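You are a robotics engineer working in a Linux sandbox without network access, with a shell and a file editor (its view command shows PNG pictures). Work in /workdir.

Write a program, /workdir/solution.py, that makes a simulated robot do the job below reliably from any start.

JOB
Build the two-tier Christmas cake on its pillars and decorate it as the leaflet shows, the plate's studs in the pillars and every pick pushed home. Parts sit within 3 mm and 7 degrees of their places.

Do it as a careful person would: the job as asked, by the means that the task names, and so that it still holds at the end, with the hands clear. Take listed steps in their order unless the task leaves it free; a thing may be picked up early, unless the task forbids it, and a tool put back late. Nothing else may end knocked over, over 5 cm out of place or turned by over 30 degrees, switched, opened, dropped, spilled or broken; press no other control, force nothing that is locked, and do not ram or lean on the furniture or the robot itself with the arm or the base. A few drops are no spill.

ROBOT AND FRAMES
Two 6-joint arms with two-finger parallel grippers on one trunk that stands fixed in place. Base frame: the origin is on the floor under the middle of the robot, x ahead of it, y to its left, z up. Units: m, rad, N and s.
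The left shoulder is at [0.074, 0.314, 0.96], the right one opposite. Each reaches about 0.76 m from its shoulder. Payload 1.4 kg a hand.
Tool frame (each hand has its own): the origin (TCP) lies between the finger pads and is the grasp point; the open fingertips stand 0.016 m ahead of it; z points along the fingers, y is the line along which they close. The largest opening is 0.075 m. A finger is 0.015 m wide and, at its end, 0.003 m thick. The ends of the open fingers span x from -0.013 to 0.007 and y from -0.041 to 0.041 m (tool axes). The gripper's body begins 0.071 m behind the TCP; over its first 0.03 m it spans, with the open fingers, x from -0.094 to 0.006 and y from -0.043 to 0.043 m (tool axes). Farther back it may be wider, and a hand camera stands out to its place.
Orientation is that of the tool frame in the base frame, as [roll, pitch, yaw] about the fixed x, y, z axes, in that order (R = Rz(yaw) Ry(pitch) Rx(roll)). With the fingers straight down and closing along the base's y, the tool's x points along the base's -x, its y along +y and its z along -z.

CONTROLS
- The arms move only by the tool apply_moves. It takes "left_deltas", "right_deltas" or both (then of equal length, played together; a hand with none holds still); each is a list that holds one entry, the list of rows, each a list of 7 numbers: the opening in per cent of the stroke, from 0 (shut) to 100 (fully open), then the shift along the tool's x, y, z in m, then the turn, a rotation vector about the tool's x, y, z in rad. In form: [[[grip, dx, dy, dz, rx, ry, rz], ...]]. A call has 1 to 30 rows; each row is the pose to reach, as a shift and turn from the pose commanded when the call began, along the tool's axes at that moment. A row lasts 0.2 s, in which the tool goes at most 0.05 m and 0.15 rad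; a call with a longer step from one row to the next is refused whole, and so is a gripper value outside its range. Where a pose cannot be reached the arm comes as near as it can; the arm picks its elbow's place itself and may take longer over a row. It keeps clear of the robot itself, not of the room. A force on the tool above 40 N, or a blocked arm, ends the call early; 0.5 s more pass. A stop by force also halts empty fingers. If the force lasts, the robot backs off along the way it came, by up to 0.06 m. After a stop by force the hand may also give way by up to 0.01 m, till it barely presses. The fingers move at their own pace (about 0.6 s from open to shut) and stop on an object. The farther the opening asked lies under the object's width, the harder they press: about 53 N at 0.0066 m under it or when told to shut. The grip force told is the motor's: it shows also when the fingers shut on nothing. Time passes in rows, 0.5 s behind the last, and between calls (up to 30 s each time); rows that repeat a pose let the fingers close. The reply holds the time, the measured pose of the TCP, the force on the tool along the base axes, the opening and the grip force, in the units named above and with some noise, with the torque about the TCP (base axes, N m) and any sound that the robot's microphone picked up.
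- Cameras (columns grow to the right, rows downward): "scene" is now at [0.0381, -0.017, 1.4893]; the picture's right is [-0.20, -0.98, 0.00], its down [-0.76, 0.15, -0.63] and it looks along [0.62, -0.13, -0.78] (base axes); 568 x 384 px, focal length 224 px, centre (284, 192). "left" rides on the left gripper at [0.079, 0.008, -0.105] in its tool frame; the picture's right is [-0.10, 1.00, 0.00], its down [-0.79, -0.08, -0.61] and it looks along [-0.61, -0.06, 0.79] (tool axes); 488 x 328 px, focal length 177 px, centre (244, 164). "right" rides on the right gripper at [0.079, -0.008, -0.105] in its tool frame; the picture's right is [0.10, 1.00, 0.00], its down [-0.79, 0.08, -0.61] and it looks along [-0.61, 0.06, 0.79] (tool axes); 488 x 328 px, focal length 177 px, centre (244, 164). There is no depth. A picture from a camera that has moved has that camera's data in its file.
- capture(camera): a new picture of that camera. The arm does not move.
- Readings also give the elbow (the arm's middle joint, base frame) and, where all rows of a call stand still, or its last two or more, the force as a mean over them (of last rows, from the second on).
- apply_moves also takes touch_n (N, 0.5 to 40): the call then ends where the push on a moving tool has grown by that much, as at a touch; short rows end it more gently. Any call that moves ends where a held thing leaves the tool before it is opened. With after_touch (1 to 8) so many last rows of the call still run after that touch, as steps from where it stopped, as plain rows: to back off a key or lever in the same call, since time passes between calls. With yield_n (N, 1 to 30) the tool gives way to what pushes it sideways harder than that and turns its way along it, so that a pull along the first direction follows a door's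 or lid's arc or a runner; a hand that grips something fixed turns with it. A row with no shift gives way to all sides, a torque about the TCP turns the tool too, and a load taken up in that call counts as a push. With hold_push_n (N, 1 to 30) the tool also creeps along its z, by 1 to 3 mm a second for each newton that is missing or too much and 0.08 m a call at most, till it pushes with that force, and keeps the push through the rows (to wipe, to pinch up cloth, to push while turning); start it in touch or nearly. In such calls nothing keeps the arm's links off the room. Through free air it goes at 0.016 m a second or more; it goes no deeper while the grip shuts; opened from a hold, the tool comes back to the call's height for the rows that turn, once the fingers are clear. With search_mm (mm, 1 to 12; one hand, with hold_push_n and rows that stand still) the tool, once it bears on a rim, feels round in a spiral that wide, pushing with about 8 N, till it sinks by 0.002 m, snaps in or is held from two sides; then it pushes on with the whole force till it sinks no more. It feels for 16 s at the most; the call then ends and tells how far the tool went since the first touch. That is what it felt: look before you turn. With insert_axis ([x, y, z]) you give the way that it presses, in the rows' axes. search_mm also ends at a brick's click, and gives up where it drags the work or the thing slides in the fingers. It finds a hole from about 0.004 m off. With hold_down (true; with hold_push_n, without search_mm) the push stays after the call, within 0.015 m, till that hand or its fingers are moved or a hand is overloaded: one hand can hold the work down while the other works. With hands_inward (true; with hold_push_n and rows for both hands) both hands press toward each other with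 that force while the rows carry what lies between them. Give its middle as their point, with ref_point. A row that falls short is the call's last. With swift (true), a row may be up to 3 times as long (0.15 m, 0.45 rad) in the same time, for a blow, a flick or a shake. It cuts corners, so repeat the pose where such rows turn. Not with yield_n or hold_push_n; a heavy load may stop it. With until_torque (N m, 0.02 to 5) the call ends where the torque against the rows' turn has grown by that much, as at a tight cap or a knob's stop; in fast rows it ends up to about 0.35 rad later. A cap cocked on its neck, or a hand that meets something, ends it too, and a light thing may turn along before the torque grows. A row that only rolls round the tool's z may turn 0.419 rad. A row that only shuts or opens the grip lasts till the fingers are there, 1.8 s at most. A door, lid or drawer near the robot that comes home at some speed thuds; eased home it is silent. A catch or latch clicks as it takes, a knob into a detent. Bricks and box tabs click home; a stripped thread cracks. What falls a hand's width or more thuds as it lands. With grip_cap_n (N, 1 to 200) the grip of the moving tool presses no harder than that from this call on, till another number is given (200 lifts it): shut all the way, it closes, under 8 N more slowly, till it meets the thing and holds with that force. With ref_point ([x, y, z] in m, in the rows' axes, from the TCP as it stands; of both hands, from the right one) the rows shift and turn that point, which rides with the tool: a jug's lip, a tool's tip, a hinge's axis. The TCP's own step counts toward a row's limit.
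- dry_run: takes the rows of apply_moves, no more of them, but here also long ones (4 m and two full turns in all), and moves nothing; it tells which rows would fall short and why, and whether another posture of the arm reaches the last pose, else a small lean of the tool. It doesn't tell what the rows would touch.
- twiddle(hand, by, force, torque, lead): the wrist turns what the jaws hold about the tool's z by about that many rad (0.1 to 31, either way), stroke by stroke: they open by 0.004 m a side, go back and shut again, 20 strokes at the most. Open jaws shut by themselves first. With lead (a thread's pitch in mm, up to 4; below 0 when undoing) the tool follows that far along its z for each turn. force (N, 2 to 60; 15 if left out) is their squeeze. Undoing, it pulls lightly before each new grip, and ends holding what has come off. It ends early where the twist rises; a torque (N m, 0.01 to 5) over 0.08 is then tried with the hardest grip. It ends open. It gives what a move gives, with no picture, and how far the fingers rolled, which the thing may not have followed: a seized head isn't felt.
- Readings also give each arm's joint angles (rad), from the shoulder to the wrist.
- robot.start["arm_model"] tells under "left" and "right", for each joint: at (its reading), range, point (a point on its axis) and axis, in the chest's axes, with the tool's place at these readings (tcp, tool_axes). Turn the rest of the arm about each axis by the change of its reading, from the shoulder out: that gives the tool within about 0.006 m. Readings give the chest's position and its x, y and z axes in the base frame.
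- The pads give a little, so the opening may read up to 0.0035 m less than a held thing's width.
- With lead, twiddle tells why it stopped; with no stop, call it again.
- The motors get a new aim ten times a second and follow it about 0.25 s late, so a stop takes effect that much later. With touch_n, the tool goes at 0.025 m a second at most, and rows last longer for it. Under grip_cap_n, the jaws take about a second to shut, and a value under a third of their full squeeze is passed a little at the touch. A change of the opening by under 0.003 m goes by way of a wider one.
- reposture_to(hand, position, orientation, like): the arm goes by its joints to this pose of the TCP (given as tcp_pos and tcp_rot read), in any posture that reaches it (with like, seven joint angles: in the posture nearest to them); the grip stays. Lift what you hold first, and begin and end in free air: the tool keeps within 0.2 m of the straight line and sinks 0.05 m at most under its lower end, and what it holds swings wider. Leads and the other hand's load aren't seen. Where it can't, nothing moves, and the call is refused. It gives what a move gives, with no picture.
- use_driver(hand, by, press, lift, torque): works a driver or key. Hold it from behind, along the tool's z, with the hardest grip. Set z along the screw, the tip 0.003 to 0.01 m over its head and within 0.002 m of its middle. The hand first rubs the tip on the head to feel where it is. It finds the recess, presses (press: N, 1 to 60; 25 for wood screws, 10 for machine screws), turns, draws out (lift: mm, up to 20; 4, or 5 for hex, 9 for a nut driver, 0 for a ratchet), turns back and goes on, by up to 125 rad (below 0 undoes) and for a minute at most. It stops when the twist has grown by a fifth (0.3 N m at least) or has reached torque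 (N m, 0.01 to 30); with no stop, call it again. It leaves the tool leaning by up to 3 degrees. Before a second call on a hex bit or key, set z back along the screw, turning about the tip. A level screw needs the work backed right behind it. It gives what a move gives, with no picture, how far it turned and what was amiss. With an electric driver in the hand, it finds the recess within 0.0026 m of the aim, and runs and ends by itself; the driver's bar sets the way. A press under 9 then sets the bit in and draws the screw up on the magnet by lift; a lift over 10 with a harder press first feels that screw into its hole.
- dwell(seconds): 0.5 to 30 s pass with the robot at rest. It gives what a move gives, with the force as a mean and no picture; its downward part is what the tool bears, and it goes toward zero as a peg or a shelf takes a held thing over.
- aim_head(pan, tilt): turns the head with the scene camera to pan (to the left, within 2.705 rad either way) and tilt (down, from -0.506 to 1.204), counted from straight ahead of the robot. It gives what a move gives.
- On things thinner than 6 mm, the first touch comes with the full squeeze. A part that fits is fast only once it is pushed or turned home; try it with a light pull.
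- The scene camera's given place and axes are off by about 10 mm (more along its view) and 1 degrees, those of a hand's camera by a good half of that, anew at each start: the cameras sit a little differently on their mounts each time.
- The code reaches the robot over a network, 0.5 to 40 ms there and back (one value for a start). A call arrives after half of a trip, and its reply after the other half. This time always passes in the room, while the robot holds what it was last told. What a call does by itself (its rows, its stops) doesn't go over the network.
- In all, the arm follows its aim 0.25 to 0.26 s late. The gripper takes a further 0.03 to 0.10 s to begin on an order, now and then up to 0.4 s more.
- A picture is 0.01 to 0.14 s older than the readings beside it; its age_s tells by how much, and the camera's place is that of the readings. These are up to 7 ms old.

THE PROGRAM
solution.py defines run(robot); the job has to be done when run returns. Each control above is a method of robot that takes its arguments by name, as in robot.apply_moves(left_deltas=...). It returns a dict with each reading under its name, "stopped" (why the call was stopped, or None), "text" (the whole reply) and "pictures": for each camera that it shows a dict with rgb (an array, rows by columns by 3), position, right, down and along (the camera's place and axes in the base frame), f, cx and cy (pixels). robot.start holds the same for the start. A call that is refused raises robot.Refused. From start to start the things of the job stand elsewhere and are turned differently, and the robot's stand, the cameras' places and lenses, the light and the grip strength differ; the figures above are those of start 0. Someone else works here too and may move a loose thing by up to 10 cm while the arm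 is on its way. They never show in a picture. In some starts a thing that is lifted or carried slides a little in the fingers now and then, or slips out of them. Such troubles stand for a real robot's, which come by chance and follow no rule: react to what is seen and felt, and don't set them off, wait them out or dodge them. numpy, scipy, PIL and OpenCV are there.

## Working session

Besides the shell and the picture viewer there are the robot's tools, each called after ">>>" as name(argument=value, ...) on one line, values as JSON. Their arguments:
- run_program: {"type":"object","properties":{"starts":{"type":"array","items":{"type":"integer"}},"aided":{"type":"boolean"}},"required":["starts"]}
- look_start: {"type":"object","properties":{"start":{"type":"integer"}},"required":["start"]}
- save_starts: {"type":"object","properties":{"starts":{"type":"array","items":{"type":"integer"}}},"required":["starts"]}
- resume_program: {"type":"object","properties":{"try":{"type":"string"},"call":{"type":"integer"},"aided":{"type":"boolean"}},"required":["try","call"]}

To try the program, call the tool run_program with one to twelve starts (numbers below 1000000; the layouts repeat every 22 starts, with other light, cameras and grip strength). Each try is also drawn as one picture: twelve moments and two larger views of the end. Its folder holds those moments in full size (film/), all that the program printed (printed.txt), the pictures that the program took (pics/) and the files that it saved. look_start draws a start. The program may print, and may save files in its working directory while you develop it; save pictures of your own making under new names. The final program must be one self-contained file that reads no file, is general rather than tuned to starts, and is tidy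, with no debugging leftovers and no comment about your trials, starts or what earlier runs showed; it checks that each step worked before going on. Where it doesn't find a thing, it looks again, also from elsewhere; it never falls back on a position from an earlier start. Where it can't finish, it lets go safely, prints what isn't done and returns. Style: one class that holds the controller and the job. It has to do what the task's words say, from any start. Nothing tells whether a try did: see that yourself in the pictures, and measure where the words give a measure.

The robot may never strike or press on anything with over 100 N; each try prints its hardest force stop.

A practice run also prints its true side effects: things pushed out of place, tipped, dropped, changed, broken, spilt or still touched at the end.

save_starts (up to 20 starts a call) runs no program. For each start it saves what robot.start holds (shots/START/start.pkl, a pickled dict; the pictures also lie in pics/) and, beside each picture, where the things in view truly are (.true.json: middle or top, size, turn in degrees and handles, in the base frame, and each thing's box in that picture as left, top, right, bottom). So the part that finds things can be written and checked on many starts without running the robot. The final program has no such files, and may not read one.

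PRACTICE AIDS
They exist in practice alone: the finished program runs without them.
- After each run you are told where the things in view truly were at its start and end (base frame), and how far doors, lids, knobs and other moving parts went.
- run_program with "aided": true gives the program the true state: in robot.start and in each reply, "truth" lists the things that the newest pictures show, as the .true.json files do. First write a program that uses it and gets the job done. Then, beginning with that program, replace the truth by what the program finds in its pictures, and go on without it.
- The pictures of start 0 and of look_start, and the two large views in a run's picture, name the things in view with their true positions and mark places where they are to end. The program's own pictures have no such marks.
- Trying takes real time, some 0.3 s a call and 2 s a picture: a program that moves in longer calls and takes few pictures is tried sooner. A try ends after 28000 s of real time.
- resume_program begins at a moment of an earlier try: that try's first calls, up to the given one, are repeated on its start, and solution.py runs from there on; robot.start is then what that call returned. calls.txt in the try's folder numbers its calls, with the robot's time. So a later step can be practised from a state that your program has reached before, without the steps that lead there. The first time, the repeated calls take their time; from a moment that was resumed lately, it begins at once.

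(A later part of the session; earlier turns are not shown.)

```bash
cd /workdir; cat src/e_motion.py src/f_survey.py
```

```text
    # ------------------------------------------------------------ moving

    def reach(self, hand, goal):
        """Motor angles that put the hand truly at goal, and about how much farther the arm could go there."""
        arm = self.arms[hand]
        flange = goal @ inverse(self.things[hand].T)
        outward = place(flange, (0, 0, -0.19)) - arm.points[0]
        if length(outward) > 0.62:
            return None, -1.0
        near = np.array([-np.arctan2(outward[1], outward[0]), 0.6, 1.5, 0.2, np.pi / 2, 0])
        motors, miss = self.solve(hand, flange, near, self.joint_error(hand))
        if miss > 1e-4:
            return None, -1.0
        _, shoulder, elbow, wrist, *_ = self.chain(hand, motors)[1]
        stretch = length(elbow - shoulder) + length(wrist - elbow) - length(wrist - shoulder)
        return motors, min(stretch, 0.1 * (abs(arm.limits.T - motors).min() - 0.03))

    def joints_for(self, hand, goal, spare=8 * MM):
        motors, left = self.reach(hand, goal)
        return motors if left > spare else None

    def hand_at(self, hand, motors):
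        return self.chain(hand, motors + self.joint_error(hand))[0] @ self.things[hand].T

    def command(self, tracks, **options):
        """Sends each hand's list of poses as rows."""
        rows, before = [], [self.arms[hand].command for hand in tracks]
        for poses in zip(*tracks.values()):
            steps = np.array([to_twist(inverse(A) @ B) for A, B in zip(before, poses)])
            count = int(max(length(steps[:, :3]).max() / 0.048, length(steps[:, 3:]).max() / 0.14)) + 1
            rows += [[A @ from_twist(step * (k + 1) / count) for A, step in zip(before, steps)] for k in range(count)]
            before = poses
        for first in range(0, len(rows), 30):
            deltas = {}
            for hand, poses in zip(tracks, zip(*rows[first:first + 30])):
                arm = self.arms[hand]
                deltas[hand + "_deltas"] = [[[arm.grip, *to_twist(inverse(arm.command) @ T).tolist()] for T in poses]]
                arm.command = poses[-1]
            self.take_reading(self.robot.apply_moves(**deltas, **options))
            if self.reading["stopped"]:
                for hand in tracks:
                    self.arms[hand].command = self.chain(hand, self.arms[hand].joints)[0]
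                raise Trouble(f"the robot was stopped: {self.reading['stopped']}")

    def leading(self, hand, path):
        """Poses that lead the soft joints along path, against their sag, their friction and the hand's push."""
        arm, poses = self.arms[hand], []
        old_lead = self.solve(hand, arm.command, arm.joints)[0] - arm.joints
        shares = np.r_[eased(6), np.ones(len(path))]
        for joints, step, share in zip(path, np.diff([arm.joints, *path], axis=0), shares):
            T, points, axes = self.chain(hand, joints)
            arm.sense = np.clip(arm.sense + step / 0.001, -1, 1)
            lead = arm.bias + arm.sense * JOINT_FRICTION + np.cross(axes, T[:3, 3] - points) @ arm.push / JOINT_STIFFNESS
            poses.append(self.chain(hand, joints + share * lead + (1 - share) * old_lead)[0])
        return poses + poses[-1:] * 3

    def follow(self, paths, learn=0.7):
        """Takes the motors along their paths and learns a share of what they fall short by."""
        self.command({hand: self.leading(hand, path) for hand, path in paths.items()})
        for hand, path in paths.items():
            arm = self.arms[hand]
            arm.bias = np.clip(arm.bias + learn * (path[-1] - arm.joints), -MOST_BIAS, MOST_BIAS)

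    def track(self, hand, poses):
        """Motor angles that take the hand truly through poses."""
        path, near = [], self.arms[hand].joints
        for T in poses:
            near, miss = self.solve(hand, T @ inverse(self.things[hand].T), near, self.joint_error(hand))
            if miss > 3 * MM:
                raise Trouble(f"the {hand} hand cannot reach that far")
            path.append(near)
        return path

    def slide(self, hand, goal, step=0.015, learn=0.7):
        """Moves straight to goal; returns how far the hand stays from it."""
        self.follow({hand: self.track(hand, between(self.world(hand), goal, step))}, learn)
        return goal[:3, 3] - self.world(hand)[:3, 3]

    def withdraw(self, hand, shift):
        """Moves by a shift along the hand's own axes, and toward the shoulder if it would end out of reach."""
        joints = self.raised(hand, self.world(hand) @ pose(shift), 0)
        if joints is None:
            raise Trouble(f"the {hand} hand cannot draw back")
        self.slide(hand, self.hand_at(hand, joints))

    def creep(self, goals, step=1.5 * MM, way=-UP, most=7 * MM, point=(0, 0, 0), gain=0.5):
        """Takes a point of each hand along way to its goal in steps that each correct the last.

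        False if a hand is held back by more than most.
        """
        def lead(hand):
            return way @ (self.arms[hand].command - self.world(hand))[:3, 3]

        first = {hand: lead(hand) for hand in goals}
        left = np.mean([way @ (place(goal, point) - place(self.world(hand), point)) for hand, goal in goals.items()])
        marks = np.linspace(left, 0, max(int(abs(left) / step), 2) + 2)
        for mark, next_mark in zip(marks, marks[1:]):
            rows = {}
            for hand, goal in goals.items():
                here, sent = self.world(hand), self.arms[hand].command
                miss = place(goal, point) - mark * way - place(here, point)
                axes = rotation(0.6 * gain * rotation_vector(goal @ inverse(here))) @ sent[:3, :3]
                rows[hand] = [pose(place(sent, point) + (mark - next_mark) * way + gain * miss - axes @ point, axes)]
            self.command(rows)
            if any(lead(hand) - first[hand] > most for hand in goals):
                return False
        return True

    def set_grip(self, hand, opening, force=None):
        """Opens or shuts the fingers to a width in m."""
        arm = self.arms[hand]
        arm.grip = float(np.clip(opening / 0.075 * 100, 0, 100))
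        self.command({hand: [arm.command] * (8 if force else 2)}, **({"grip_cap_n": force} if force else {}))

    # ------------------------------------------------------------ keeping clear

    def gap(self, points, skip, most=0.04):
        for name, thing in self.things.items():
            if thing.solids and name not in skip:
                most = distance_to(thing.solids, place(inverse(self.world(name)), points), most)
        return most

    def hand_points(self, hand, loaded=True):
        arm = self.arms[hand]
        points = hand_skin(round(arm.opening / MM))
        if arm.load and loaded:
            return np.vstack([points, place(self.things[arm.load].T, part_skin(kind_of(arm.load)))])
        return points

    def room(self, hand, T, skip=()):
        """The free room round a hand and its load if the hand were at T."""
        return self.gap(place(T, self.hand_points(hand)), (hand, self.arms[hand].load, *skip))

    def raised(self, hand, T, height):
        """Motor angles for the hand above T, drawn toward the shoulder as far as that needs."""
        inward = (self.arms[hand].points[0] - T[:3, 3]) * [1, 1, 0]
        for pull in np.arange(0, 0.2, 0.02):
            joints = self.joints_for(hand, shifted(T, max(height - T[2, 3], 0) * UP + pull * inward / length(inward)))
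            if joints is not None:
                return joints
        return None

    def shares(self, hand, first, second):
        """Shares of the way between two sets of motor angles, one for each row."""
        span = length((self.hand_at(hand, second) - self.hand_at(hand, first))[:3, 3])
        return eased(6 + int(max(span, 0.3 * abs(second - first).max()) / 0.028))

    def ways(self, hand, start, end):
        """Paths between two sets of motor angles, the lowest first. A load is carried in a flat arc if it can be."""
        middle, shares = (start + end) / 2, self.shares(hand, start, end)[:, None]
        straight, T = start + shares * (end - start), self.hand_at(hand, middle)
        yield list(straight)
        for rise, pull in product(np.arange(0, 0.09, 0.015), (0, 0.03, 0.06)) if self.arms[hand].load else ():
            top = self.joints_for(hand, shifted(T, polar(-pull, self.outward(hand, T[:3, 3]), rise)))
            if top is not None:
                yield list(straight + (4 * shares * (1 - shares)) ** 0.6 * (top - middle))
        for height in (0.9, 0.94, 0.98, 1.02, 1.06, 1.1, 1.15):
            corners = [start, *(self.raised(hand, self.hand_at(hand, joints), height) for joints in (start, end)), end]
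            if all(joints is not None for joints in corners):
                yield [first + share * (second - first) for first, second in zip(corners, corners[1:])
                       if second is end or abs(second - first).max() > 0.003 for share in self.shares(hand, first, second)]

    def route(self, hand, goal, skip):
        """Motor angles along the lowest way to goal that keeps clear of everything, or None."""
        end, enough = self.joints_for(hand, goal, 2 * MM), 0.018 if self.arms[hand].load else 0.03
        if end is None:
            raise Trouble(f"the {hand} hand cannot reach that far")
        ends = [(T[:3, 3], self.room(hand, T, skip) - 3 * MM) for T in (self.world(hand), goal)]
        best = Record(path=None, lack=enough / 2)
        for path in self.ways(hand, self.arms[hand].joints, end):
            lack = 0
            for T in (self.hand_at(hand, joints) for joints in path):
                wanted = min(enough, *(room + 0.2 * length(T[:3, 3] - point) for point, room in ends))
                lack = max(lack, wanted - self.room(hand, T, skip))
                if lack > best.lack:
                    break
            if lack < best.lack:
                best = Record(path=path, lack=lack)
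            if lack <= 0:
                break
        return best.path

    def apart(self, hand, T, other_pose):
        """The room between a hand at T and the other hand at other_pose."""
        return distance_to(hand_solids(60), place(inverse(other_pose) @ T, self.hand_points(hand)), 0.06)

    def travel(self, hand, goal, first=True):
        """Goes to goal on a clear way; a hand that goes first has the other one make room for it."""
        other = OTHER[hand]
        path = self.route(hand, goal, HANDS if first else ())
        if path is None:
            raise Trouble(f"there is no clear way for the {hand} hand")
        if first and min(self.apart(hand, self.hand_at(hand, joints), self.world(other)) for joints in path) < 0.04:
            self.park(other)
        self.follow({hand: path})

    def outward(self, hand, point):
        """The bearing of a point from the arm's base."""
        x, y, _ = point - self.arms[hand].points[0]
        return np.arctan2(y, x)

    def park(self, hand):
        side = SIDE[hand]
        T = pose((0.3, 0.52 * side, 1.04), hand_axes(0.7 * side, 25 * DEG))
        if length((T - self.world(hand))[:3, 3]) > 0.04:
            self.travel(hand, T, False)

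    def watch(self, hand, point, busy=(), tilts=(30, 38, 46, 54)):
        """Brings a hand's camera to look across at point, clear of the other hand's poses listed in busy."""
        side, mount = SIDE[hand], self.things[hand + " camera"].T[:3, 3]
        for distance, tilt, swing in product((0.22, 0.26, 0.3, 0.36), tilts, (40, 25, 10)):
            bearing, rise = self.outward(hand, point) - side * swing * DEG, (72 - tilt) * DEG
            axes = hand_axes(bearing + side * 30 * DEG, tilt * DEG)
            T = pose(point + distance * polar(-np.cos(rise), bearing, np.sin(rise)) - axes @ mount, axes)
            if (self.joints_for(hand, T) is not None and self.room(hand, T) > 0.03
                    and all(self.apart(hand, T, B) > 0.045 for B in busy)):
                return self.travel(hand, T, False)
        return self.park(hand)

    # ------------------------------------------------------------ finding things

    def furnish(self):
        """Enters the things of the job, as yet far off the table."""
        self.add("table", None, pose(TABLE_Z * UP), np.zeros(6), furniture(0.25))
        for count, name in enumerate(STANDING):
            self.add(name, None, pose((2 + count, 0, TABLE_Z + STANDING[name] * MM)), np.zeros(6), MODELS[name])
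        for name, (x, y, z, yaw) in BLOCK_HOLES.items():
            self.add(name, "block", upright(np.array([x, y, z]) * MM, yaw * DEG), spread((0.7, 0.7, 0.3), (1, 1, 2)),
                     MODELS[kind_of(name)])

    def locate(self, view, name):
        """Finds a standing thing where it was, else near there, else anywhere on the table."""
        T = self.world(name)
        if self.observe(view, name, 0.75):
            return True
        turns = np.arange(-180, 180, 15) * DEG if name == "block" else np.zeros(1)
        near = [T @ pose(turn=turn * UP) for turn in turns if abs(turn) < 65 * DEG]
        anywhere = [upright((x, y, T[2, 3]), turn) for x in (0.47, 0.69) for y in np.arange(-0.44, 0.45, 0.22) for turn in turns]
        return self.search(view, name, near, 0.115) or self.search(view, name, anywhere, 0.115)

    def survey(self):
        """With the arms out of the way, finds all that stands on the table; the head turns for what is missing."""
        for hand in HANDS:
            self.park(hand)
        missing = [name for name in STANDING if self.things[name].parent is None]
        for pan, tilt in ((0, 0.9), (0.35, 1.0), (-0.35, 1.0), (0, 0.7)):
            self.take_reading(self.robot.aim_head(pan=pan, tilt=tilt))
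            view = self.picture("scene")
            missing = [name for name in missing if not self.locate(view, name)]
            if not missing:
                return self.measure_edge(view)
        raise Trouble(f"the {missing[0]} cannot be found")

    def measure_edge(self, view):
        """Finds the table's near edge on the right, where the picture grows lighter from the floor to the top."""
        xs = np.arange(0.2, 0.46, 0.004)
        grid = np.array([[(x, y, TABLE_Z) for x in xs] for y in np.linspace(-0.35, -0.05, 21)])
        light = np.median(sample(view, pixels(view, place(inverse(self.world(view.camera)), grid)))[..., 0], axis=0)
        self.table_edge = xs[gaussian_filter1d(light, 1.5, order=1).argmax()]
        self.things["table"].solids = furniture(self.table_edge - 0.02)

    def see(self, names, *cameras):
        """Looks, twice if need be, and insists on finding the named things."""
        for _ in range(2):
            found = self.look(*cameras)
            names = [name for name in names if name not in found]
            if not names:
                return
            for name in names:
                self.loosen(name, spread(4, 5) if self.things[name].parent else spread((5, 5, 0.5), (0, 0, 3)))
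        raise Trouble(f"the {names[0]} is not seen where it should be")
```

```bash
cd /workdir; cat src/g_job.py src/i_rescue.py src/j_order.py
```

```text
    # ------------------------------------------------------------ parts that one hand takes

    def hardship(self, hand, poses, opening, skip, room=0.01, spare=0.035):
        """What it costs that a hand is short of the wanted room or spare reach at any of these poses."""
        reach = spare
        for T in poses:
            reach = min(reach, self.reach(hand, T)[1])
            if reach < 4 * MM:
                return np.inf
        gap = min(self.gap(place(T, hand_skin(round(opening / MM))), (*skip, *HANDS), room) for T in poses)
        return np.inf if gap < MM else 40 * (room - gap + spare - reach)

    def access(self, plan, T, rise):
        """The hardship of a plan's grasp on a part at T, with the way out of it and with the part raised, in mm."""
        poses = [T @ plan.grasp @ pose(back * plan.away) for back in (0, 0.02, 0.04)]
        return self.hardship(plan.hand, [*poses, shifted(poses[0], rise * MM * UP)], plan.kind.opening * MM, [plan.name])

    def askew(self, hand, T):
        """How far the hand's camera side is turned from facing the arm's base."""
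        x, y, _ = T[:3, 1]
        return abs(wrap(np.arctan2(-x, y) - self.outward(hand, T[:3, 3])))

    @staticmethod
    def grasps(name, tilts):
        """The proper ways to hold a part, as poses of the hand in the part's frame."""
        kind = KINDS[kind_of(name)]
        for tilt, (turn, point) in product(tilts, kind.holds):
            axes = hand_axes(turn * DEG, tilt * DEG)
            yield pose((point - axes @ kind.pad) * MM, axes)

    def plan(self, names, carrier, seat):
        """The best part, hand, grasp and turn of the seat for filling a seat on carrier, or None."""
        kind, base, options, known = KINDS[kind_of(names[0])], self.world(carrier), [], {}
        seats = [seat @ pose(turn=spin * DEG * UP) for spin in range(0, 360, kind.period)]
        for name in names:
            thing, T = self.things[name], self.world(name)
            holds = [(thing.parent, inverse(thing.T), 0.0)] if thing.parent in HANDS else [
                (hand, grasp, np.pi - lean_of(grasp) + 0.7 * self.askew(hand, T @ grasp) ** 2)
                for hand, grasp in product(HANDS, self.grasps(name, range(15, 71, 5))) if self.askew(hand, T @ grasp) < 65 * DEG]
            for (hand, grasp, cost), turned_seat in product(holds, seats):
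                askew = self.askew(hand, base @ turned_seat @ grasp)
                if askew < 65 * DEG:
                    options.append(Record(name=name, hand=hand, kind=kind, grasp=grasp, away=away_from(grasp),
                                          carrier=carrier, seat=turned_seat, cost=cost + 0.7 * askew ** 2))

        def hardships(option):
            ends = [(self.world(option.name), kind.draw + 15), (base @ option.seat, kind.pin + 20)]
            if self.things[option.name].parent in HANDS:
                ends = [(shifted(base @ option.seat, 5 * MM * UP), kind.pin + 12)]
            for T, rise in ends:
                key = option.hand, (T @ option.grasp).round(4).tobytes()
                if key not in known:
                    known[key] = self.access(option, T, rise)
                yield known[key]

        return cheapest(options, hardships)

    def take(self, plan):
        """Shuts the fingers on a part, which may be in the other hand. A fiddly one is watched from the side, too."""
        name, hand, kind, other = plan.name, plan.hand, plan.kind, OTHER[plan.hand]
        handed = self.arms[other].load == name
        cameras = (hand, other) if kind.snug or handed else (hand,)

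        def goal(back):
            self.see([name], *cameras)
            return self.world(name) @ plan.grasp @ pose(back * plan.away)

        if not handed and self.world(name)[1, 3] * SIDE[hand] < 0:
            self.park(other)
        self.set_grip(hand, kind.opening * MM)
        grasp = self.world(name) @ plan.grasp
        self.travel(hand, grasp @ pose(0.07 * plan.away), not handed)
        if kind.snug and not handed:
            self.watch(other, self.world(name)[:3, 3], [grasp, grasp @ pose(0.07 * plan.away), shifted(grasp, 0.04 * UP)])
        self.slide(hand, goal(0.035))
        self.slide(hand, goal(0.015))
        if kind.snug:
            self.set_grip(hand, kind.snug * MM)
        grasp = goal(0)
        for _ in range(3):
            if not self.creep({hand: grasp}, 2.5 * MM, -grasp[:3, :3] @ plan.away / length(plan.away)):
                raise Trouble(f"the fingers do not get round the {name}")
            grasp = goal(0)
            self.say('at grasp', to_twist(inverse(grasp) @ self.world(hand)) * [1e3, 1e3, 1e3, 57, 57, 57])
            if length((grasp - self.world(hand))[:3, 3]) < 1.8 * MM:
                break
        self.set_grip(hand, 0, kind.force)
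        self.loosen(name, spread(1.5, 6) if lean_of(self.world(name)) > 20 * DEG else spread(0.7, (1.5, 1.5, 5)))
        if not kind.width[0] * MM < self.arms[hand].opening < kind.width[1] * MM:
            raise Trouble(f"the fingers have shut to {self.arms[hand].opening / MM:.0f} mm on the {name}")
        self.attach(name, hand)
        self.arms[hand].load, self.arms[other].load = name, None
        self.look(*cameras)
        return cameras

    def lift(self, plan, cameras):
        self.slide(plan.hand, shifted(self.world(plan.hand), (plan.kind.draw + 15) * MM * UP), 0.006)
        self.slacken(plan.hand, 1)
        self.see([plan.name], *cameras)
        self.say('in hand', self.arms[plan.hand].opening * 1e3, to_twist(plan.grasp @ self.things[plan.name].T) * [1e3, 1e3, 1e3, 57, 57, 57], self.truth_of(plan.name))

    def slacken(self, hand, amount):
        """Allows for the load having slid or swung between the pads."""
        self.loosen(self.arms[hand].load, amount * spread((1, 0.2, 1), (0.7, 2.5, 0.7)), self.world(hand))

    def tip(self, plan):
        """How far the end of a part's pin is beside its hole and over the hole's mouth, in mm."""
        T = inverse(self.world(plan.carrier) @ plan.seat) @ self.world(plan.name)
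        x, y, z = place(T, -plan.kind.pin * MM * UP) / MM
        return np.hypot(x, y), z

    def see_tip(self, plan):
        self.slacken(plan.hand, 0.3)
        self.see([plan.name, plan.carrier], plan.hand, OTHER[plan.hand])
        self.say('tip', place(inverse(self.world(plan.carrier) @ plan.seat) @ self.world(plan.name), -plan.kind.pin * MM * UP) * 1e3, 'lean', rotation_vector(inverse(self.world(plan.carrier) @ plan.seat) @ self.world(plan.name)) / DEG, self.reading[plan.hand + '_force'], self.truth_of(plan.name))
        return self.tip(plan)

    def over_hole(self, plan, height, ahead=0.0):
        """The hand's pose with the end of the pin at height over the hole and ahead of it, in mm."""
        T = self.world(plan.carrier) @ plan.seat @ pose((height + plan.kind.pin) * MM * UP)
        T = T @ inverse(self.things[plan.name].T)
        return shifted(T, ahead * MM * np.cross(T[:3, 1], UP))

    def lower(self, plan, height, step, most, ahead=0.0):
        end = place(self.things[plan.name].T, -plan.kind.pin * MM * UP)
        return self.creep({plan.hand: self.over_hole(plan, height, ahead)}, step * MM, most=most * MM, point=end)

    def watch_hole(self, plan):
        busy = [self.over_hole(plan, height) for height in (-plan.kind.pin, 20)]
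        self.watch(OTHER[plan.hand], place(self.world(plan.carrier) @ plan.seat, 0.02 * UP), busy)

    def enter(self, plan):
        """Sets the end of the pin in its hole. Later tries vary the aim along the hand's own line of sight."""
        self.travel(plan.hand, self.over_hole(plan, 20))
        self.watch_hole(plan)
        self.slacken(plan.hand, 1)
        for ahead in (0, 0, -2, 2, -4, 4):
            self.see_tip(plan)
            self.slide(plan.hand, self.over_hole(plan, 14, ahead))
            self.see_tip(plan)
            self.lower(plan, 6, 1.5, 7, ahead)
            if self.see_tip(plan)[0] > 2 and not ahead:
                self.lower(plan, 4, 0.6, 7)
                self.see_tip(plan)
            for most in (9, 4):
                free = self.lower(plan, -6, 1.5, most, ahead)
                self.loosen(plan.carrier, YIELDING)
                beside, over = self.see_tip(plan)
                if over < -3.2 and beside < 5:
                    return
                if not free:
                    break
            self.slide(plan.hand, self.over_hole(plan, 20))
            self.loosen(plan.carrier, YIELDING)
            self.slacken(plan.hand, 2)
        raise Trouble(f"the {plan.name} does not find its hole")

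    def press(self, plan):
        """Pushes a part home, as far as the fingers stay clear of what carries it, and lets go."""
        name, hand, carrier, pin = plan.name, plan.hand, plan.carrier, plan.kind.pin
        for _ in range(3):
            T = inverse(self.world(carrier)) @ self.over_hole(plan, -pin)
            depth = pin + distance_to(self.things[carrier].solids, place(T, self.hand_points(hand, False)), MM) / MM
            self.lower(plan, -depth, 3, 14)
            self.loosen(carrier, YIELDING)
            self.loosen(name, spread((0, 0, 1.2), 0))
            if self.see_tip(plan)[1] < 1.5 + 0.015 * pin - depth:
                break
        self.release(hand, carrier)
        self.loosen(carrier, YIELDING)
        self.see([name], hand, OTHER[hand])
        self.tell(name, to_twist(inverse(plan.seat) @ self.things[name].T) * [1e3, 1e3, 1e3, 57, 57, 57], self.truth_of(name))
        self.confirm(name, carrier, plan.seat)

    def release(self, hand, carrier):
        """Leaves the load on carrier and backs off."""
        name = self.arms[hand].load
        self.attach(name, carrier)
        self.arms[hand].load = None
        self.set_grip(hand, KINDS[kind_of(name)].opening * MM)
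        self.withdraw(hand, 0.04 * away_from(self.world(hand)))
        self.loosen(name, spread((0.7, 0.7, 2), 1.5))

    def confirm(self, name, carrier, seat):
        """Takes a part as seated if that is how it is seen."""
        off = inverse(self.world(carrier) @ seat) @ self.world(name)
        if length(off[:2, 3]) > 3 * MM or off[2, 3] > 2.2 * MM or lean_of(off) > 6 * DEG:
            raise Trouble(f"the {name} is not home")
        self.seated[name] = seat
        self.constrain(name, carrier, seat @ pose(turn=yaw_of(off) * UP), spread(0.5, (0.7, 0.7, 20)))

    def fill(self, kind, carrier, seat):
        """Puts a part of a kind into a seat; one that has left the block goes before the others."""
        def planned():
            names = [name for name in self.things if kind_of(name) == kind and name not in self.seated]
            names = [name for name in names if self.things[name].parent != "block"] or names
            found = self.plan(names, carrier, seat)
            if not found and kind in PINCHES and self.things[names[0]].parent in (None, *HANDS):
                self.regrasp(names[0])
                found = self.plan(names, carrier, seat)
            if not found:
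                raise Trouble(f"no hand can take the {kind} to its place")
            return found

        plan = planned()
        self.tell(plan.name, plan.hand, 'tilt %.0f cost %.2f' % (180 - lean_of(plan.grasp) / DEG, plan.cost), self.reading['time'])
        beside, over = self.tip(plan)
        cameras = None if self.arms[plan.hand].load else self.take(plan)
        if beside < 4 and over < -3.2:
            yaw, period = yaw_of(inverse(self.world(carrier) @ seat) @ self.world(plan.name)), plan.kind.period * DEG
            plan.seat = seat @ pose(turn=(yaw - wrap(yaw, period)) * UP)
            self.watch_hole(plan)
        else:
            if cameras:
                self.lift(plan, cameras)
                plan = planned()
            self.enter(plan)
        self.press(plan)

    # ------------------------------------------------------------ parts that have fallen

    def weigh(self, view, name):
        """Adds to a view how much each pixel speaks for each solid of a part, unless another thing accounts for it."""
        view.from_world = inverse(self.world(view.camera))
        scene = [(thing.solids, view.from_world @ self.world(other)) for other, thing in self.things.items() if other != name]
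        height, width = view.image.shape[:2]
        view.depth, shown = (column.reshape(height, width)
                             for column in cast(rays(view, np.mgrid[:width, :height].T.reshape(-1, 2)), scene))
        evidence = {}
        for colour in {body.colour for body in self.things[name].solids}:
            alike = WHITES if colour in WHITES else (colour,)
            known = cv2.dilate(np.isin(shown, alike).astype("u1"), np.ones((5, 5)))
            evidence[colour] = likeness(alike[0], view.image) * (1 - 0.65 * known) - 0.35
        view.evidence = np.stack([np.zeros((height, width)), *(evidence[body.colour] for body in self.things[name].solids)])
        return view

    def strays(self, view):
        """Where over the table a weighed view shows patches of its part's main colour."""
        count, labels, sizes, centres = cv2.connectedComponentsWithStats((view.evidence[-1] > 0.05).astype("u1"))
        points = []
        for label in range(1, count):
            depth = np.median(view.depth[labels == label]) - 0.012
            if np.isfinite(depth) and 30 < sizes[label, -1] * (depth / MM / view.focal) ** 2 < 4000:
                points.append(place(inverse(view.from_world), depth * rays(view, centres[[label]])[0]))
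        return [point for point in points if self.table_edge - 0.02 < point[0] < 0.78 and abs(point[1]) < 0.6]

    # ------------------------------------------------------------ the order of work, and setbacks

    def back_off(self):
        """Notes what the hands have lost and takes them out of close quarters."""
        for hand, arm in self.arms.items():
            arm.push = np.zeros(3)
            if arm.load:
                self.set_grip(hand, 0, KINDS[kind_of(arm.load)].force)
                if arm.opening < 5 * MM:
                    self.tell('LOST', arm.load, self.truth_of(arm.load))
                    self.attach(arm.load, None)
                    self.lost, arm.load = arm.load, None
            if not arm.load and arm.opening < 0.035:
                self.set_grip(hand, 0.044)
            for _ in range(6):
                here = self.world(hand)
                if self.room(hand, here, HANDS) > 0.012:
                    break
                self.slide(hand, shifted(here, 0.02 * UP) if arm.load else backed(here, 0.025))

    def recover(self, name):
        """Looks for a part that has left the fingers in the holes where it may have stayed."""
        last = self.world(name)
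        holes = [("block", pose(np.array(hole[:3]) * MM)) for hole in BLOCK_HOLES.values()]
        holes += [("cake", pose(hole * MM)) for hole in (CENTRE_HOLE, *HOLLY_HOLES, *PILLAR_SEATS)]
        carrier, seat = min(holes, key=lambda hole: length((self.world(hole[0]) @ hole[1] - last)[:2, 3]))
        self.reset(name, carrier, upright(seat[:3, 3], yaw_of(inverse(self.world(carrier)) @ last)), spread((1, 1, 5), (3, 3, 15)))
        self.watch("left", self.world(name)[:3, 3])
        self.see([name], "left")

    def persist(self, step, *arguments):
        """Does a step; after a setback it takes stock and begins that step again."""
        for attempt in range(ATTEMPTS):
            try:
                if attempt:
                    self.back_off()
                    self.survey()
                    if self.lost:
                        self.recover(self.lost)
                        self.lost = None
                return step(*arguments)
            except Trouble as trouble:
                print(f"Setback: {trouble}.")
                self.tell('TROUBLE', trouble, self.reading['time'])
                self.checkpoint('trouble%d' % self.robot.calls)
        raise Trouble("it went wrong too often")

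    def size_up(self):
        """Finds all things, and brings each arm into line with the large cake."""
        self.survey()
        for hand in HANDS[::-1]:
            self.watch(hand, place(self.world("cake"), CENTRE_HOLE * MM))
            self.see(["cake"], hand)

    def set_plate(self):
        if self.things["plate"].parent is None:
            self.watch("right", self.world("plate")[:3, 3])
            view = self.picture("right")
            self.take_in(view)
            if not self.search(view, "plate", [self.world("plate")], 0.01):
                raise Trouble("the plate is not seen where it should be")
        self.fill("plate", "cake", pose(PLATE_SEAT * MM))

    def build(self):
        self.furnish()
        self.persist(self.size_up)
        for kind, holes in (("tree", [CENTRE_HOLE]), ("holly", HOLLY_HOLES), ("pillar", PILLAR_SEATS)):
            self.checkpoint(kind)
            for hole in sorted(holes, key=lambda hole: -length(place(self.world("cake"), hole * MM) - self.arms["left"].points[0])):
                self.persist(self.fill, kind, "cake", pose(hole * MM))
        self.checkpoint('plate')
        self.persist(self.set_plate)
        self.checkpoint('small')
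        self.persist(self.stack)
        self.checkpoint('flake')
        self.persist(self.fill, "snowflake", "small cake", pose(SMALL_TOP * MM * UP))
        for hand in HANDS:
            self.park(hand)
```

```bash
cd /workdir; cat src/h_small.py; cat dev/harness.py dev/build.py dev/off.py; cat /tmp/t7.py /tmp/t9.py /tmp/d3.py
```

```text
    # ------------------------------------------------------------ the small cake, which is too wide for one hand

    @staticmethod
    def clasp(hand, stance, gap=0.0):
        """A hand's pose with both fingertips against the small cake's side.

        A stance is the small cake's place, the yaw of the pair of hands and their tilt.
        """
        side = SIDE[hand]
        axes, chord = hand_axes(-side * 77 * DEG, stance[4]), 0.887 * np.sqrt(0.05 ** 2 - CLASP ** 2 / 4)
        tips = polar(chord, side * 103 * DEG, CLASP_HEIGHT) + [0, side * gap, 0]
        return upright(stance[:3], stance[3]) @ pose(tips - axes @ FINGERTIPS, axes)

    def burden(self, stances, cost=0.0, most=np.inf, gap=-0.003):
        """Adds to cost what it takes both hands to hold the small cake at these stances, until it passes most."""
        for stance, hand in product(stances, HANDS):
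            if cost < most:
                cost += self.hardship(hand, [self.clasp(hand, stance, gap)], CLASP, ["small cake", "table"], 0.02, 0.02)
        return cost

    def plan_lift(self):
        """The stance at a place on the table from which the small cake can be lifted."""
        here = self.world("small cake")[:3, 3]
        places = [(here, -0.5)]
        for x, y in product((0.07, 0.09, 0.11), np.arange(-0.32, -0.1, 0.03)):
            point = np.array([self.table_edge + x, y, TABLE_Z])
            way = np.linspace(here, point, 12)[2:] + 0.012 * UP
            if self.gap(way, ("small cake", "table", *HANDS), 0.09) > 0.07:
                places.append((point, 0.3 * length(point - here)))
        best = Record(cost=np.inf)
        for (point, cost), yaw in product(places, np.arange(-21, 10, 3) * DEG):
            stance = np.r_[point, yaw, CLASP_TILT]
            cost = self.burden([stance + LIFT, stance + LIFT + 0.06 * RISE, stance], cost + 2 * yaw ** 2, best.cost)
            cost = self.burden([stance, stance + 0.06 * RISE], cost, best.cost, 0.025)
            best = min(best, Record(stance=stance, cost=cost), key=lambda option: option.cost)
        if best.cost == np.inf:
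            raise Trouble("the hands cannot get round the small cake")
        self.say('lift cost', best.cost * 100)
        return best.stance

    def plan_carry(self, start):
        """Stances for the small cake's way from start: just off the table, high beside the plate, and over the peg."""
        peg, low = place(self.world("plate"), (PEG_TOP * MM + CARRIED) * UP), start + LIFT
        ends = [np.r_[peg, yaw * DEG, tilt * DEG] for yaw, tilt in product(range(-12, 19, 3), (78, 75, 72, 69))]
        end = min(ends, key=lambda end: self.burden([end, end - 0.04 * RISE], 3 * abs(end[4] - low[4]) + end[3] ** 2))
        best = Record(cost=np.inf)
        for inward, across, higher, swing in product((0, 0.03, 0.06), np.arange(0, 0.25, 0.04), (0, 0.04), (0, -0.12, 0.12)):
            high = np.r_[low[:2] + (-inward, across), end[2] + higher, low[3] + swing, low[4]]
            way = np.vstack([np.linspace(high, end, 9), np.linspace(high, low, 8, False)[1:]])
            cost = 3 * (length((high - low)[:3]) + length((end - high)[:3])) + 3 * swing ** 2
            room = self.gap(np.vstack([part_skin("small cake") + stance[:3] for stance in way]), ("small cake", "table", *HANDS))
            cost = self.burden(way, cost if room > 0.015 else np.inf, best.cost)
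            best = min(best, Record(high=high, cost=cost), key=lambda option: option.cost)
        if best.cost == np.inf:
            raise Trouble("the hands cannot take the small cake to its place")
        self.say('carry cost', best.cost * 100, self.burden([end, end - 0.04 * RISE]) * 100)
        return low, best.high, end

    def drag(self, goal):
        """Hooks the right hand's fingers behind the small cake and draws it over the table."""
        name, hand, arm = "small cake", "right", self.arms["right"]

        def hook(point, out, up, tilt):
            x, y, _ = self.world(name)[:3, 3] - goal
            yaw = np.arctan2(y, x)
            axes = hand_axes(yaw, tilt)
            return pose(point + polar(0.0415 + out, yaw, 0.059 + up) - axes @ [0.007, 0, -0.012], axes)

        def steepest(point, up):
            for tilt in np.arange(10, 72, 3) * DEG:
                if self.joints_for(hand, hook(point, 0.008, up, tilt), 0.012) is not None:
                    return tilt
            raise Trouble("the small cake is out of reach")

        start = self.world(name)[:3, 3]
        tilt = steepest(start, 0.035)
        self.set_grip(hand, 0.05)
        self.travel(hand, hook(start, -0.04, 0.07, tilt))
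        self.see([name], hand)
        start = self.world(name)[:3, 3]
        self.slide(hand, hook(start, 0.008, 0.035, tilt))
        self.slide(hand, hook(start, 0.006, 0, tilt))
        for point in np.linspace(start, goal, int(length(goal - start) / 0.07) + 2)[1:]:
            arm.push = 2 * (goal - start) / length(goal - start) - 2 * ramp(tilt, 35 * DEG, 55 * DEG) * UP
            tilt = max(steepest(point, 0), tilt - 15 * DEG)
            self.say('lag', tilt / DEG, self.slide(hand, hook(point, 0, 0, tilt), learn=0) * 1e3, self.reading['right_force'])
        arm.push = np.zeros(3)
        self.slide(hand, hook(goal, 0.012, 0.005, tilt))
        self.slide(hand, hook(goal, 0.012, 0.07, tilt))
        self.reset(name, None, pose(goal), spread((12, 12, 0.2), 0.05))
        self.watch(hand, goal)
        self.see([name], hand)
        self.tell('dragged', goal * 1e3, self.truth_of(name))

    def carry(self, stance, gap=0.0, squeeze=0.0, weight=0.0):
        """Moves both hands together to a stance."""
        goals = {hand: self.clasp(hand, stance, gap) for hand in HANDS}
        count = max(len(between(self.world(hand), goal)) for hand, goal in goals.items())
        paths, tips = {}, pose(FINGERTIPS)
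        for hand, goal in goals.items():
            self.arms[hand].push = rotation(stance[3] * UP) @ [0, -SIDE[hand] * squeeze, weight / 2]
            way = between(self.world(hand) @ tips, goal @ tips, count=count)
            paths[hand] = self.track(hand, [step @ inverse(tips) for step in way])
        self.follow(paths, 0.0 if squeeze else 0.7)
        self.say('carry', stance[:3] * 1e3, gap * 1e3, squeeze, 'span', self.span() * 1e3, *[((goals[h] - self.world(h))[:3, 3] * 1e3, self.reading[h + '_force']) for h in HANDS])

    def span(self):
        return length(place(self.world("left") - self.world("right"), FINGERTIPS))

    def cradle(self):
        """The frame midway between the fingertips of both hands, with y along the line that joins them."""
        left, right = self.world("left"), self.world("right")
        across = place(left - right, FINGERTIPS) / self.span()
        up = np.cross((left - right)[:3, 1], across)
        up /= length(up)
        return pose(place(left + right, FINGERTIPS) / 2, np.c_[np.cross(across, up), across, up])

    def fetch(self):
        """Brings the small cake to where both hands can lift it."""
        for _ in range(3):
            stance = self.plan_lift()
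            self.tell('plan', stance * [1e3, 1e3, 1e3, 57.3, 57.3], self.reading['time'])
            if length(stance[:3] - self.world("small cake")[:3, 3]) < MM:
                return stance
            self.drag(stance[:3])
        raise Trouble("the small cake does not come within reach")

    def see_held(self):
        """Looks at the small cake between the hands; tells how far it has sunk in them."""
        name = "small cake"
        self.things[name].T = inverse(self.world("right")) @ self.cradle() @ self.cradled
        self.loosen(name, spread(2, (2, 2, 0)))
        self.see([name], *HANDS)
        self.cradled = inverse(self.cradle()) @ self.world(name)
        self.say('held', (self.world('small cake') - self.world('plate'))[:3, 3] * 1e3, rotation_vector(self.world('small cake')) / DEG, to_twist(self.cradled) * [1e3, 1e3, 1e3, 57, 57, 57], 'span', self.span() * 1e3, self.truth_of('small cake'), self.reading['time'])
        return -self.cradled[2, 3] - CLASP_HEIGHT

    def over_peg(self):
        """How far the mouth of the small cake's hole is beside the peg and over its top, in mm."""
        x, y, z = (inverse(self.world("plate")) @ self.cradle() @ self.cradled)[:3, 3] / MM
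        return np.hypot(x, y), z - PEG_TOP

    def steer(self, height, step):
        """Brings the small cake to a height over the peg by small shifts of both hands, which keep the squeeze."""
        peg, first = place(self.world("plate"), PEG_TOP * MM * UP), self.over_peg()[1]
        marks = np.linspace(first, height, int(abs(first - height) / step) + 3)
        for mark, next_mark in zip(marks, [*marks[1:], height]):
            cake = self.cradle() @ self.cradled
            miss = np.clip(peg + mark * MM * UP - cake[:3, 3], -4 * MM, 4 * MM)
            shift = (next_mark - mark) * MM * UP + miss * (0.5, 0.4, 0.3)
            righting = -0.15 * cake[2, 1] * SPAN / 2 * UP
            self.command({hand: [shifted(arm.command, share * (shift + SIDE[hand] * righting)) for share in (0.3, 0.7, 1)]
                          for hand, arm in self.arms.items()})
            self.say('  steer', mark, miss * 1e3, rotation_vector(cake) / DEG, 'span', self.span() * 1e3, *[self.reading[h + '_force'] for h in HANDS])

    def thread(self):
        """Sets the mouth of the small cake's hole on the peg."""
        for _ in range(4):
            for height in (9, 5, 5, 5):
                self.steer(height, 2)
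                self.see_held()
                if self.over_peg()[0] < 1.8 and height == 5:
                    break
            for _ in range(2):
                self.steer(-5, 1.5)
                self.see_held()
                beside, over = self.over_peg()
                if over < -3 and beside < 3.5:
                    return
        raise Trouble("the small cake does not find the peg")

    def let_go(self, stance, *whereabouts):
        """Eases the hands apart. The hole under the small cake only takes the peg once the squeeze is off."""
        for _ in range(6):
            across = self.cradle()[:3, 1]
            self.command({hand: [shifted(arm.command, k * MM * (2 * SIDE[hand] * across - UP)) for k in range(1, 5)]
                          for hand, arm in self.arms.items()})
            self.say('let go', self.span() * 1e3, *[self.reading[h + '_force'] for h in HANDS])
            if self.span() > 0.095:
                break
        vars(self.things["small cake"]).update(solids=MODELS["small cake"], error=MODEL_ERROR)
        self.reset("small cake", *whereabouts)
        self.carry(stance, 0.02)

    def embrace(self, start):
        """Brings the fingertips of both hands against the small cake and squeezes."""
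        name = "small cake"
        for hand in HANDS[::-1]:
            self.set_grip(hand, CLASP)
            self.travel(hand, self.clasp(hand, start + 0.06 * RISE, 0.025), False)
            self.see([name], hand)
            start[:3] = self.world(name)[:3, 3]
        self.carry(start, 0.02)
        self.see([name], *HANDS)
        start[:3] = self.world(name)[:3, 3]
        self.carry(start, 0.012)
        self.carry(start, 0, SQUEEZE)
        self.reset(name, "right", inverse(self.world("right")) @ upright(start[:3], start[3]), spread(4, (3, 3, 0.5)))
        vars(self.things[name]).update(vars(SQUEEZED))
        self.cradled = pose((0.0092, 0, -CLASP_HEIGHT))

    def stack(self):
        """Takes the small cake between the fingertips of both hands and sets it on the plate."""
        name, seat = "small cake", pose(PLATE_TOP * MM * UP)
        start = self.fetch()
        stances = self.plan_carry(start)
        self.tell('high', *[stance * [1e3, 1e3, 1e3, 57.3, 57.3] for stance in stances])
        self.embrace(start)
        passed, sunk = [], 0.0
        try:
            for stance, most in zip(stances, (0.009, 0.015, 0.03)):
                passed.append(stance)
                self.carry(stance + sunk * RISE, 0, SQUEEZE, WEIGHT)
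                sunk = max(self.see_held(), 0)
                if sunk > most:
                    raise Trouble("the small cake slides in the hands")
            self.thread()
        except Trouble as trouble:
            self.tell('TROUBLE in hands', trouble, self.span() * 1e3)
            for stance in [*passed[::-1], start]:
                if self.span() < 0.06:
                    break
                self.carry(stance + (sunk + 0.005 * (stance is not start)) * RISE, 0, SQUEEZE, WEIGHT)
            self.let_go(stance + sunk * RISE, None, pose(start[:3]), spread((15, 15, 0.2), 0.05))
            raise
        self.let_go(stance - (CARRIED + 0.01) * RISE, "plate", seat, spread(3, 3))
        self.see([name], *HANDS)
        self.tell('released', to_twist(inverse(seat) @ self.things[name].T) * [1e3, 1e3, 1e3, 57, 57, 57], self.truth_of(name))
        self.confirm(name, "plate", seat)
import os, pickle, time
np.set_printoptions(precision=1, suppress=True, linewidth=200, formatter={'float': lambda x: '%.1f' % x})
TRUE = {'large fruit cake': 'cake', 'separator plate': 'plate', 'small fruit cake': 'small cake', 'pillar block': 'block',
        'cake pillar': 'pillar', 'holly pick': 'holly', 'sugar fir tree': 'tree', 'snowflake topper': 'snowflake'}


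class Spy:
    def __init__(s, robot): s.r = robot; s.start = robot.start; s.Refused = robot.Refused; s.calls = 0; s.truth = robot.start.get('truth'); s.log = []
    def __getattr__(s, n):
        def call(**k):
            s.calls += 1
            r = getattr(s.r, n)(**k)
            if 'truth' in r: s.truth = r['truth']
            if r.get('stopped'): open('log.txt', 'a').write('c%d == STOPPED %s\n' % (s.calls, r['stopped']))
            t = r.get('text', '')
            for w in ('sound', 'click', 'thud', 'hear'):
                if w in t:
                    open('log.txt', 'a').write('c%d == SOUND %s\n' % (s.calls, [l for l in t.splitlines() if w in l])); break
            s.log.append((n, k, r))
            return r
        return call


def draw(b, view, fits={}, k=3):
    im = cv2.resize((255 * (view.image / 255) ** .8)[..., ::-1].astype('u1'), None, fx=k, fy=k, interpolation=cv2.INTER_CUBIC)
    C = inverse(b.world(view.camera))
    for name, t in b.things.items():
        if not t.solids: continue
        others = [(x.solids, C @ b.world(o)) for o, x in b.things.items() if o != name and x.solids]
        l = outline(view, t.solids, C @ b.world(name), others)
        for u in pixels(view, place(C @ b.world(name), l.points)): cv2.circle(im, tuple(((u + .5) * k).astype(int)), 1, (255, 0, 0), -1)
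    return im[::-1, ::-1] if view.camera != 'scene camera' else im


class Dev(CakeBuilder):
    verbose = False
    def __init__(s, robot):
        s.shots = 0; s.notes = ''; s.states = []
        super().__init__(Spy(robot))
    def make_view(s, camera, picture):
        s.view = super().make_view(camera, picture); return s.view
    def fit(s, view, name):
        r = super().fit(view, name)
        if r is not None: s.notes += ' %s:%d/%.2f/%.1f' % (name.replace(' ', ''), r.count, r.support, r.surprise)
        return r
    def observe(s, view, name, support):
        r = super().observe(view, name, support)
        if r is False: s.notes += '!'
        return r
    def picture(s, c):
        v = super().picture(c); v.raw = s.robot.log[-1][2]['pictures'][c]; v.truth = s.robot.truth; v.call = s.robot.calls; s.robot.log = []
        return v
    def record(s, view):
        if not hasattr(view, 'raw') or hasattr(view, 'done'): return
        s.flush(); view.done = True; s.pending = view
        s.states.append((pickle.dumps(({n: (t.parent, t.T, t.rows) for n, t in s.things.items()}, s.covariance, s.arms)), view.camera[:-7], view.raw, view.truth))
    def take_in(s, view):
        s.record(view); return super().take_in(view)
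    def locate(s, view, name):
        s.record(view); return super().locate(view, name)
    def flush(s):
        if getattr(s, 'pending', None) is None: return
        open('fits.txt', 'a').write('#%d c%d %s%s\n' % (s.shots, s.pending.call, s.pending.camera[:-7], s.notes))
        s.shots += 1; s.pending = None; s.notes = ''
    def look(s, *cameras):
        r = super().look(*cameras); s.flush(); return r
    def truth_of(s, name):
        T = s.world(name); c = [t for t in s.robot.truth or [] if name.startswith(TRUE.get(t['name'], '?'))]
        if not c: return 'unseen'
        t = min(c, key=lambda t: length(np.array(t['centre']) - T[:3, 3]))
        P = np.vstack([x.points for x in s.things[name].solids]); mid = (P.max(0) + P.min(0)) / 2
        return 'true %s tilt %s yaw %s | est %s lean %.1f yaw %.0f' % (t['centre'], t['tilt'], t['yaw'], ' '.join('%.4f' % v for v in place(T, mid)), lean_of(T) / DEG, yaw_of(T) / DEG)
    def felt(s, h):
        a = s.arms[h]; return (s.solve(h, a.command, a.joints)[0] - a.joints) * 1e3
    def save(s): pickle.dump(s.states, open('states.pkl', 'wb'))
    def say(s, *a): open('log.txt', 'a').write('#%d c%d ' % (s.shots, s.robot.calls) + ' '.join('%.1f' % x if isinstance(x, float) else str(x) for x in a) + '\n')
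    def tell(s, *a): s.say('==', *a)
    def checkpoint(s, tag):
        s.flush(); d = {k: v for k, v in vars(s).items() if k not in ('robot', 'states', 'view', 'pending')}
        pickle.dump((s.robot.calls, d), open('ck_%s.pkl' % tag, 'wb')); s.say('checkpoint', tag)


def resumed(robot, blob):
    import base64, zlib
    calls, d = pickle.loads(zlib.decompress(base64.b85decode(blob)))
    b = Dev.__new__(Dev); vars(b).update(d); b.robot = Spy(robot); b.robot.calls = calls; b.states = []; b.shots = 0
    for n, t in b.things.items():
        if kind_of(n) in MODELS: t.solids = MODELS[kind_of(n)]
        t.error = MODEL_ERROR
    b.take_reading(robot.start)
    return b
import sys,glob
parts=sorted(glob.glob('/workdir/src/[a-z]_*.py'))
s=''.join(open(p).read() for p in parts if not (len(sys.argv)>1 and p.endswith('z_run.py')))
for p in sys.argv[1:]: s+='\n\n'+open(p).read()
open('/workdir/solution.py','w').write(s)
import sys,pickle,json,glob,time,os; sys.path.insert(0,'/workdir/dev')
from mont import mont
for f in sorted(glob.glob('/workdir/src/[a-y]_*.py'))[:3]: exec(compile(open(f).read(),f,'exec'))
exec(compile(''.join(open(f).read() for f in sorted(glob.glob('/workdir/src/[a-y]_*.py'))[3:]),'cls','exec'))
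exec(open('/workdir/dev/harness.py').read())
CakeBuilder.notes=""
def fresh(start): return CakeBuilder(Record(start=pickle.load(open(f'/workdir/shots/{start}/start.pkl','rb'))))
def truths(start): return json.load(open(f'/workdir/shots/{start}/pics/000_scene.true.json'))['things']
def restore(run,i,start=None):
    S=pickle.load(open(f'/workdir/runs/{run}/states.pkl','rb')) if isinstance(run,str) else run
    state,c,pic,truth=S[i]; things,cov,arms=pickle.loads(state); b=fresh(0); b.arms=arms; b.covariance=cov
    for n,(p,T,rows) in things.items():
        k=kind_of(n)
        b.things[n]=Record(parent=p,T=T,rows=rows,hand=n[:-4] if n.endswith(' arm') else None,solids=hand_solids(round(arms[n].opening/MM,1)) if n in HANDS else furniture(.33) if n=='table' else SQUEEZED.solids if n=='small cake' and p=='right' else MODELS.get(k,()),error=SQUEEZED.error if n=='small cake' and p=='right' else MODEL_ERROR)
    return b,b.make_view(c,pic),truth
def replay(run,first,last,start=None,show=None):
    """carries the filter through the pictures of a run (joints from the pictures)"""
    S=pickle.load(open(f'/workdir/runs/{run}/states.pkl','rb')); b,v,t=restore(S,first); b.__class__=Dev; ims=[]
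    for i in range(first,last+1):
        arms=pickle.loads(S[i][0])[2]
        for h in HANDS:
            b.note_joints(h,arms[h].joints); b.arms[h].opening=arms[h].opening; b.things[h].solids=hand_solids(round(arms[h].opening/MM,1))
        v=CakeBuilder.make_view(b,S[i][1],S[i][2]); b.notes=''; t0=time.time(); b.take_in(v); print('#%d %s%s %.1fs'%(i,S[i][1],b.notes,time.time()-t0)); ims.append(draw(b,v))
    return b,ims
def relook(S,i):
    b,v,t=restore(S,i); b.__class__=Dev; b.notes=''; b.take_in(v); return b,v,'#%d %s%s'%(i,S[i][1],b.notes)
def layout(start):
    d={}
    for f in glob.glob(f'/workdir/shots/{start}/pics/*.true.json'):
        for t in json.load(open(f))['things']: d[TRUE[t['name']]]=t
    L={n:upright([*d[n]['centre'][:2],TABLE_Z+STANDING[n]*MM],d[n]['yaw']*DEG) for n in STANDING if n in d}
    if 'block' not in L: L['block']=upright([*d['tree']['centre'][:2],TABLE_Z],d['tree']['yaw']*DEG)@pose((.03,.0116,0))
    return L
def ideal(start):
    b=fresh(start); b.furnish(); b.table_edge=.35; b.things['table'].solids=furniture(.33)
    for n,T in layout(start).items(): b.reset(n,None,T,spread(1,1))
    return b
def run(robot):
    b = Dev(robot)
    try:
        b.build()
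    except Trouble as e:
        b.tell('GAVE UP', e, b.reading['time'])
    finally:
        b.flush(); b.save()
def run(robot):
    b = Dev(robot)
    rnd = np.random.default_rng(int(robot.start['left_tcp_pos'][0] * 1e6 + robot.start['right_tcp_pos'][1] * 1e4) % 100000)
    drops = []
    try:
        b.furnish(); b.persist(b.size_up)
        seen = []
        for kind, hole in (('tree', CENTRE_HOLE), ('holly', HOLLY_HOLES[0]), ('holly', HOLLY_HOLES[1]), ('holly', HOLLY_HOLES[2]), ('pillar', PILLAR_SEATS[1]), ('snowflake', CENTRE_HOLE)):
            try:
                names = [n for n in b.things if kind_of(n) == kind and b.things[n].parent == 'block']
                plan = b.plan(names, 'cake', pose(hole * MM)); h, n = plan.hand, plan.name
                cams = b.take(plan); b.lift(plan, cams)
                plan = b.plan([n], 'cake', pose(hole * MM))
                path = b.route(h, b.over_hole(plan, 20), HANDS)
                if min(b.apart(h, b.hand_at(h, j), b.world(OTHER[h])) for j in path) < 0.04: b.park(OTHER[h])
                k = int(rnd.uniform(0.15, 0.9) * len(path))
                b.follow({h: path[:k]})
                at = b.world(n)[:3, 3]
                b.set_grip(h, 0.06); b.arms[h].load = None
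                b.reset(n, None, pose((5, 0, 0)), spread(1, 1))
                b.take_reading(b.robot.dwell(seconds=3))
                for hand in HANDS: b.park(hand)
                first = len(b.states)
                b.look('scene')
                c = [t for t in b.robot.truth if TRUE.get(t['name']) == kind and t['tilt'] > 3 and all(length(np.array(t['centre']) - s) > 0.006 for s in seen)]
                if not c:
                    b.tell('DROP', n, at * 1e3, 'not seen'); continue
                t = min(c, key=lambda t: length(np.array(t['centre']) - at)); p = np.array(t['centre']); seen.append(p)
                b.tell('DROP', n, at * 1e3, '->', p * 1e3, 'tilt', t['tilt'], 'yaw', t['yaw'], 'size', t['size'])
                if p[2] > 0.7:
                    near = 'left' if p[1] > -0.05 else 'right'
                    b.watch(near, p, tilts=(5, 15, 30, 45)); b.look(near)
                    b.watch(OTHER[near], p, [b.world(near)]); b.look(OTHER[near])
                drops.append(dict(name=n, at=at, truth=t, states=list(range(first, len(b.states)))))
            except Trouble as e:
                b.tell('TROUBLE', e)
                b.back_off()
                if b.lost: b.reset(b.lost, None, pose((5, 0, 0)), spread(1, 1)); b.lost = None
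                for hand, arm in b.arms.items():
                    if arm.load:
                        b.set_grip(hand, 0.06); b.reset(arm.load, None, pose((5, 0, 0)), spread(1, 1)); arm.load = None
    except Trouble as e:
        b.tell('GAVE UP', e, b.reading['time'])
    finally:
        b.flush(); b.save(); pickle.dump(drops, open('drops.pkl', 'wb'))
exec(open('/tmp/d0.py').read())
def pinches(b,name):
    k=kind_of(name); W=b.world(name); found=[]
    body=[x for x in MODELS[k] if x.points[:,2].max()>1e-4]
    for tilt,deep in product(np.arange(80,281,10)*DEG,(11,14)):
        def grasp(turn):
            axes=hand_axes(turn*DEG,tilt); return pose((-13*UP-axes@(1.5,0,deep))*MM,axes)
        if min(distance_to(body,place(grasp(t),hand_skin(4)),.01) for t in (0,30,60,90))<2.5*MM: continue
        for hand,turn in product(HANDS,range(0,360,15)):
            T=W@grasp(turn); a=b.askew(hand,T)
            if T[2,2]<-.1 and a<115*DEG:
                spare=min(b.reach(hand,shifted(T,z*UP))[1] for z in (0,.04))
                if spare<4*MM: continue
                room=min(b.gap(place(T@pose((0,0,-back)),hand_skin(20)),(name,*HANDS)) for back in (0,.02,.04))
                if room>MM: found.append((40*max(.01-room,0)+40*max(.02-spare,0)+.3*a*a+.1*(deep-11)+.3*T[2,1]**2,hand[0],round(180-tilt/DEG),deep,round(room*1e3),round(spare*1e3),round(a/DEG),round(180-lean_of(T)/DEG),round(np.arcsin(T[2,1])/DEG)))
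    return sorted(found)
for kind in sys.argv[1:]:
  for run,d,T in pickle.load(open('/tmp/found_%s.pkl'%kind,'rb')):
    b,v,t=restore(run,d['states'][1]); n=d['name']; b.reset(n,None,T,spread(1,1)); t0=time.time(); f=pinches(b,n)
    print(run[9:],n,d['truth']['tilt'],d['truth']['centre'],'pin yaw %.0f'%(np.arctan2(-T[1,2],-T[0,2])/DEG),len(f),'%.2f %s'%(f[0][0],f[0][1:]) if f else '','%.0fs'%(time.time()-t0),flush=True)
```

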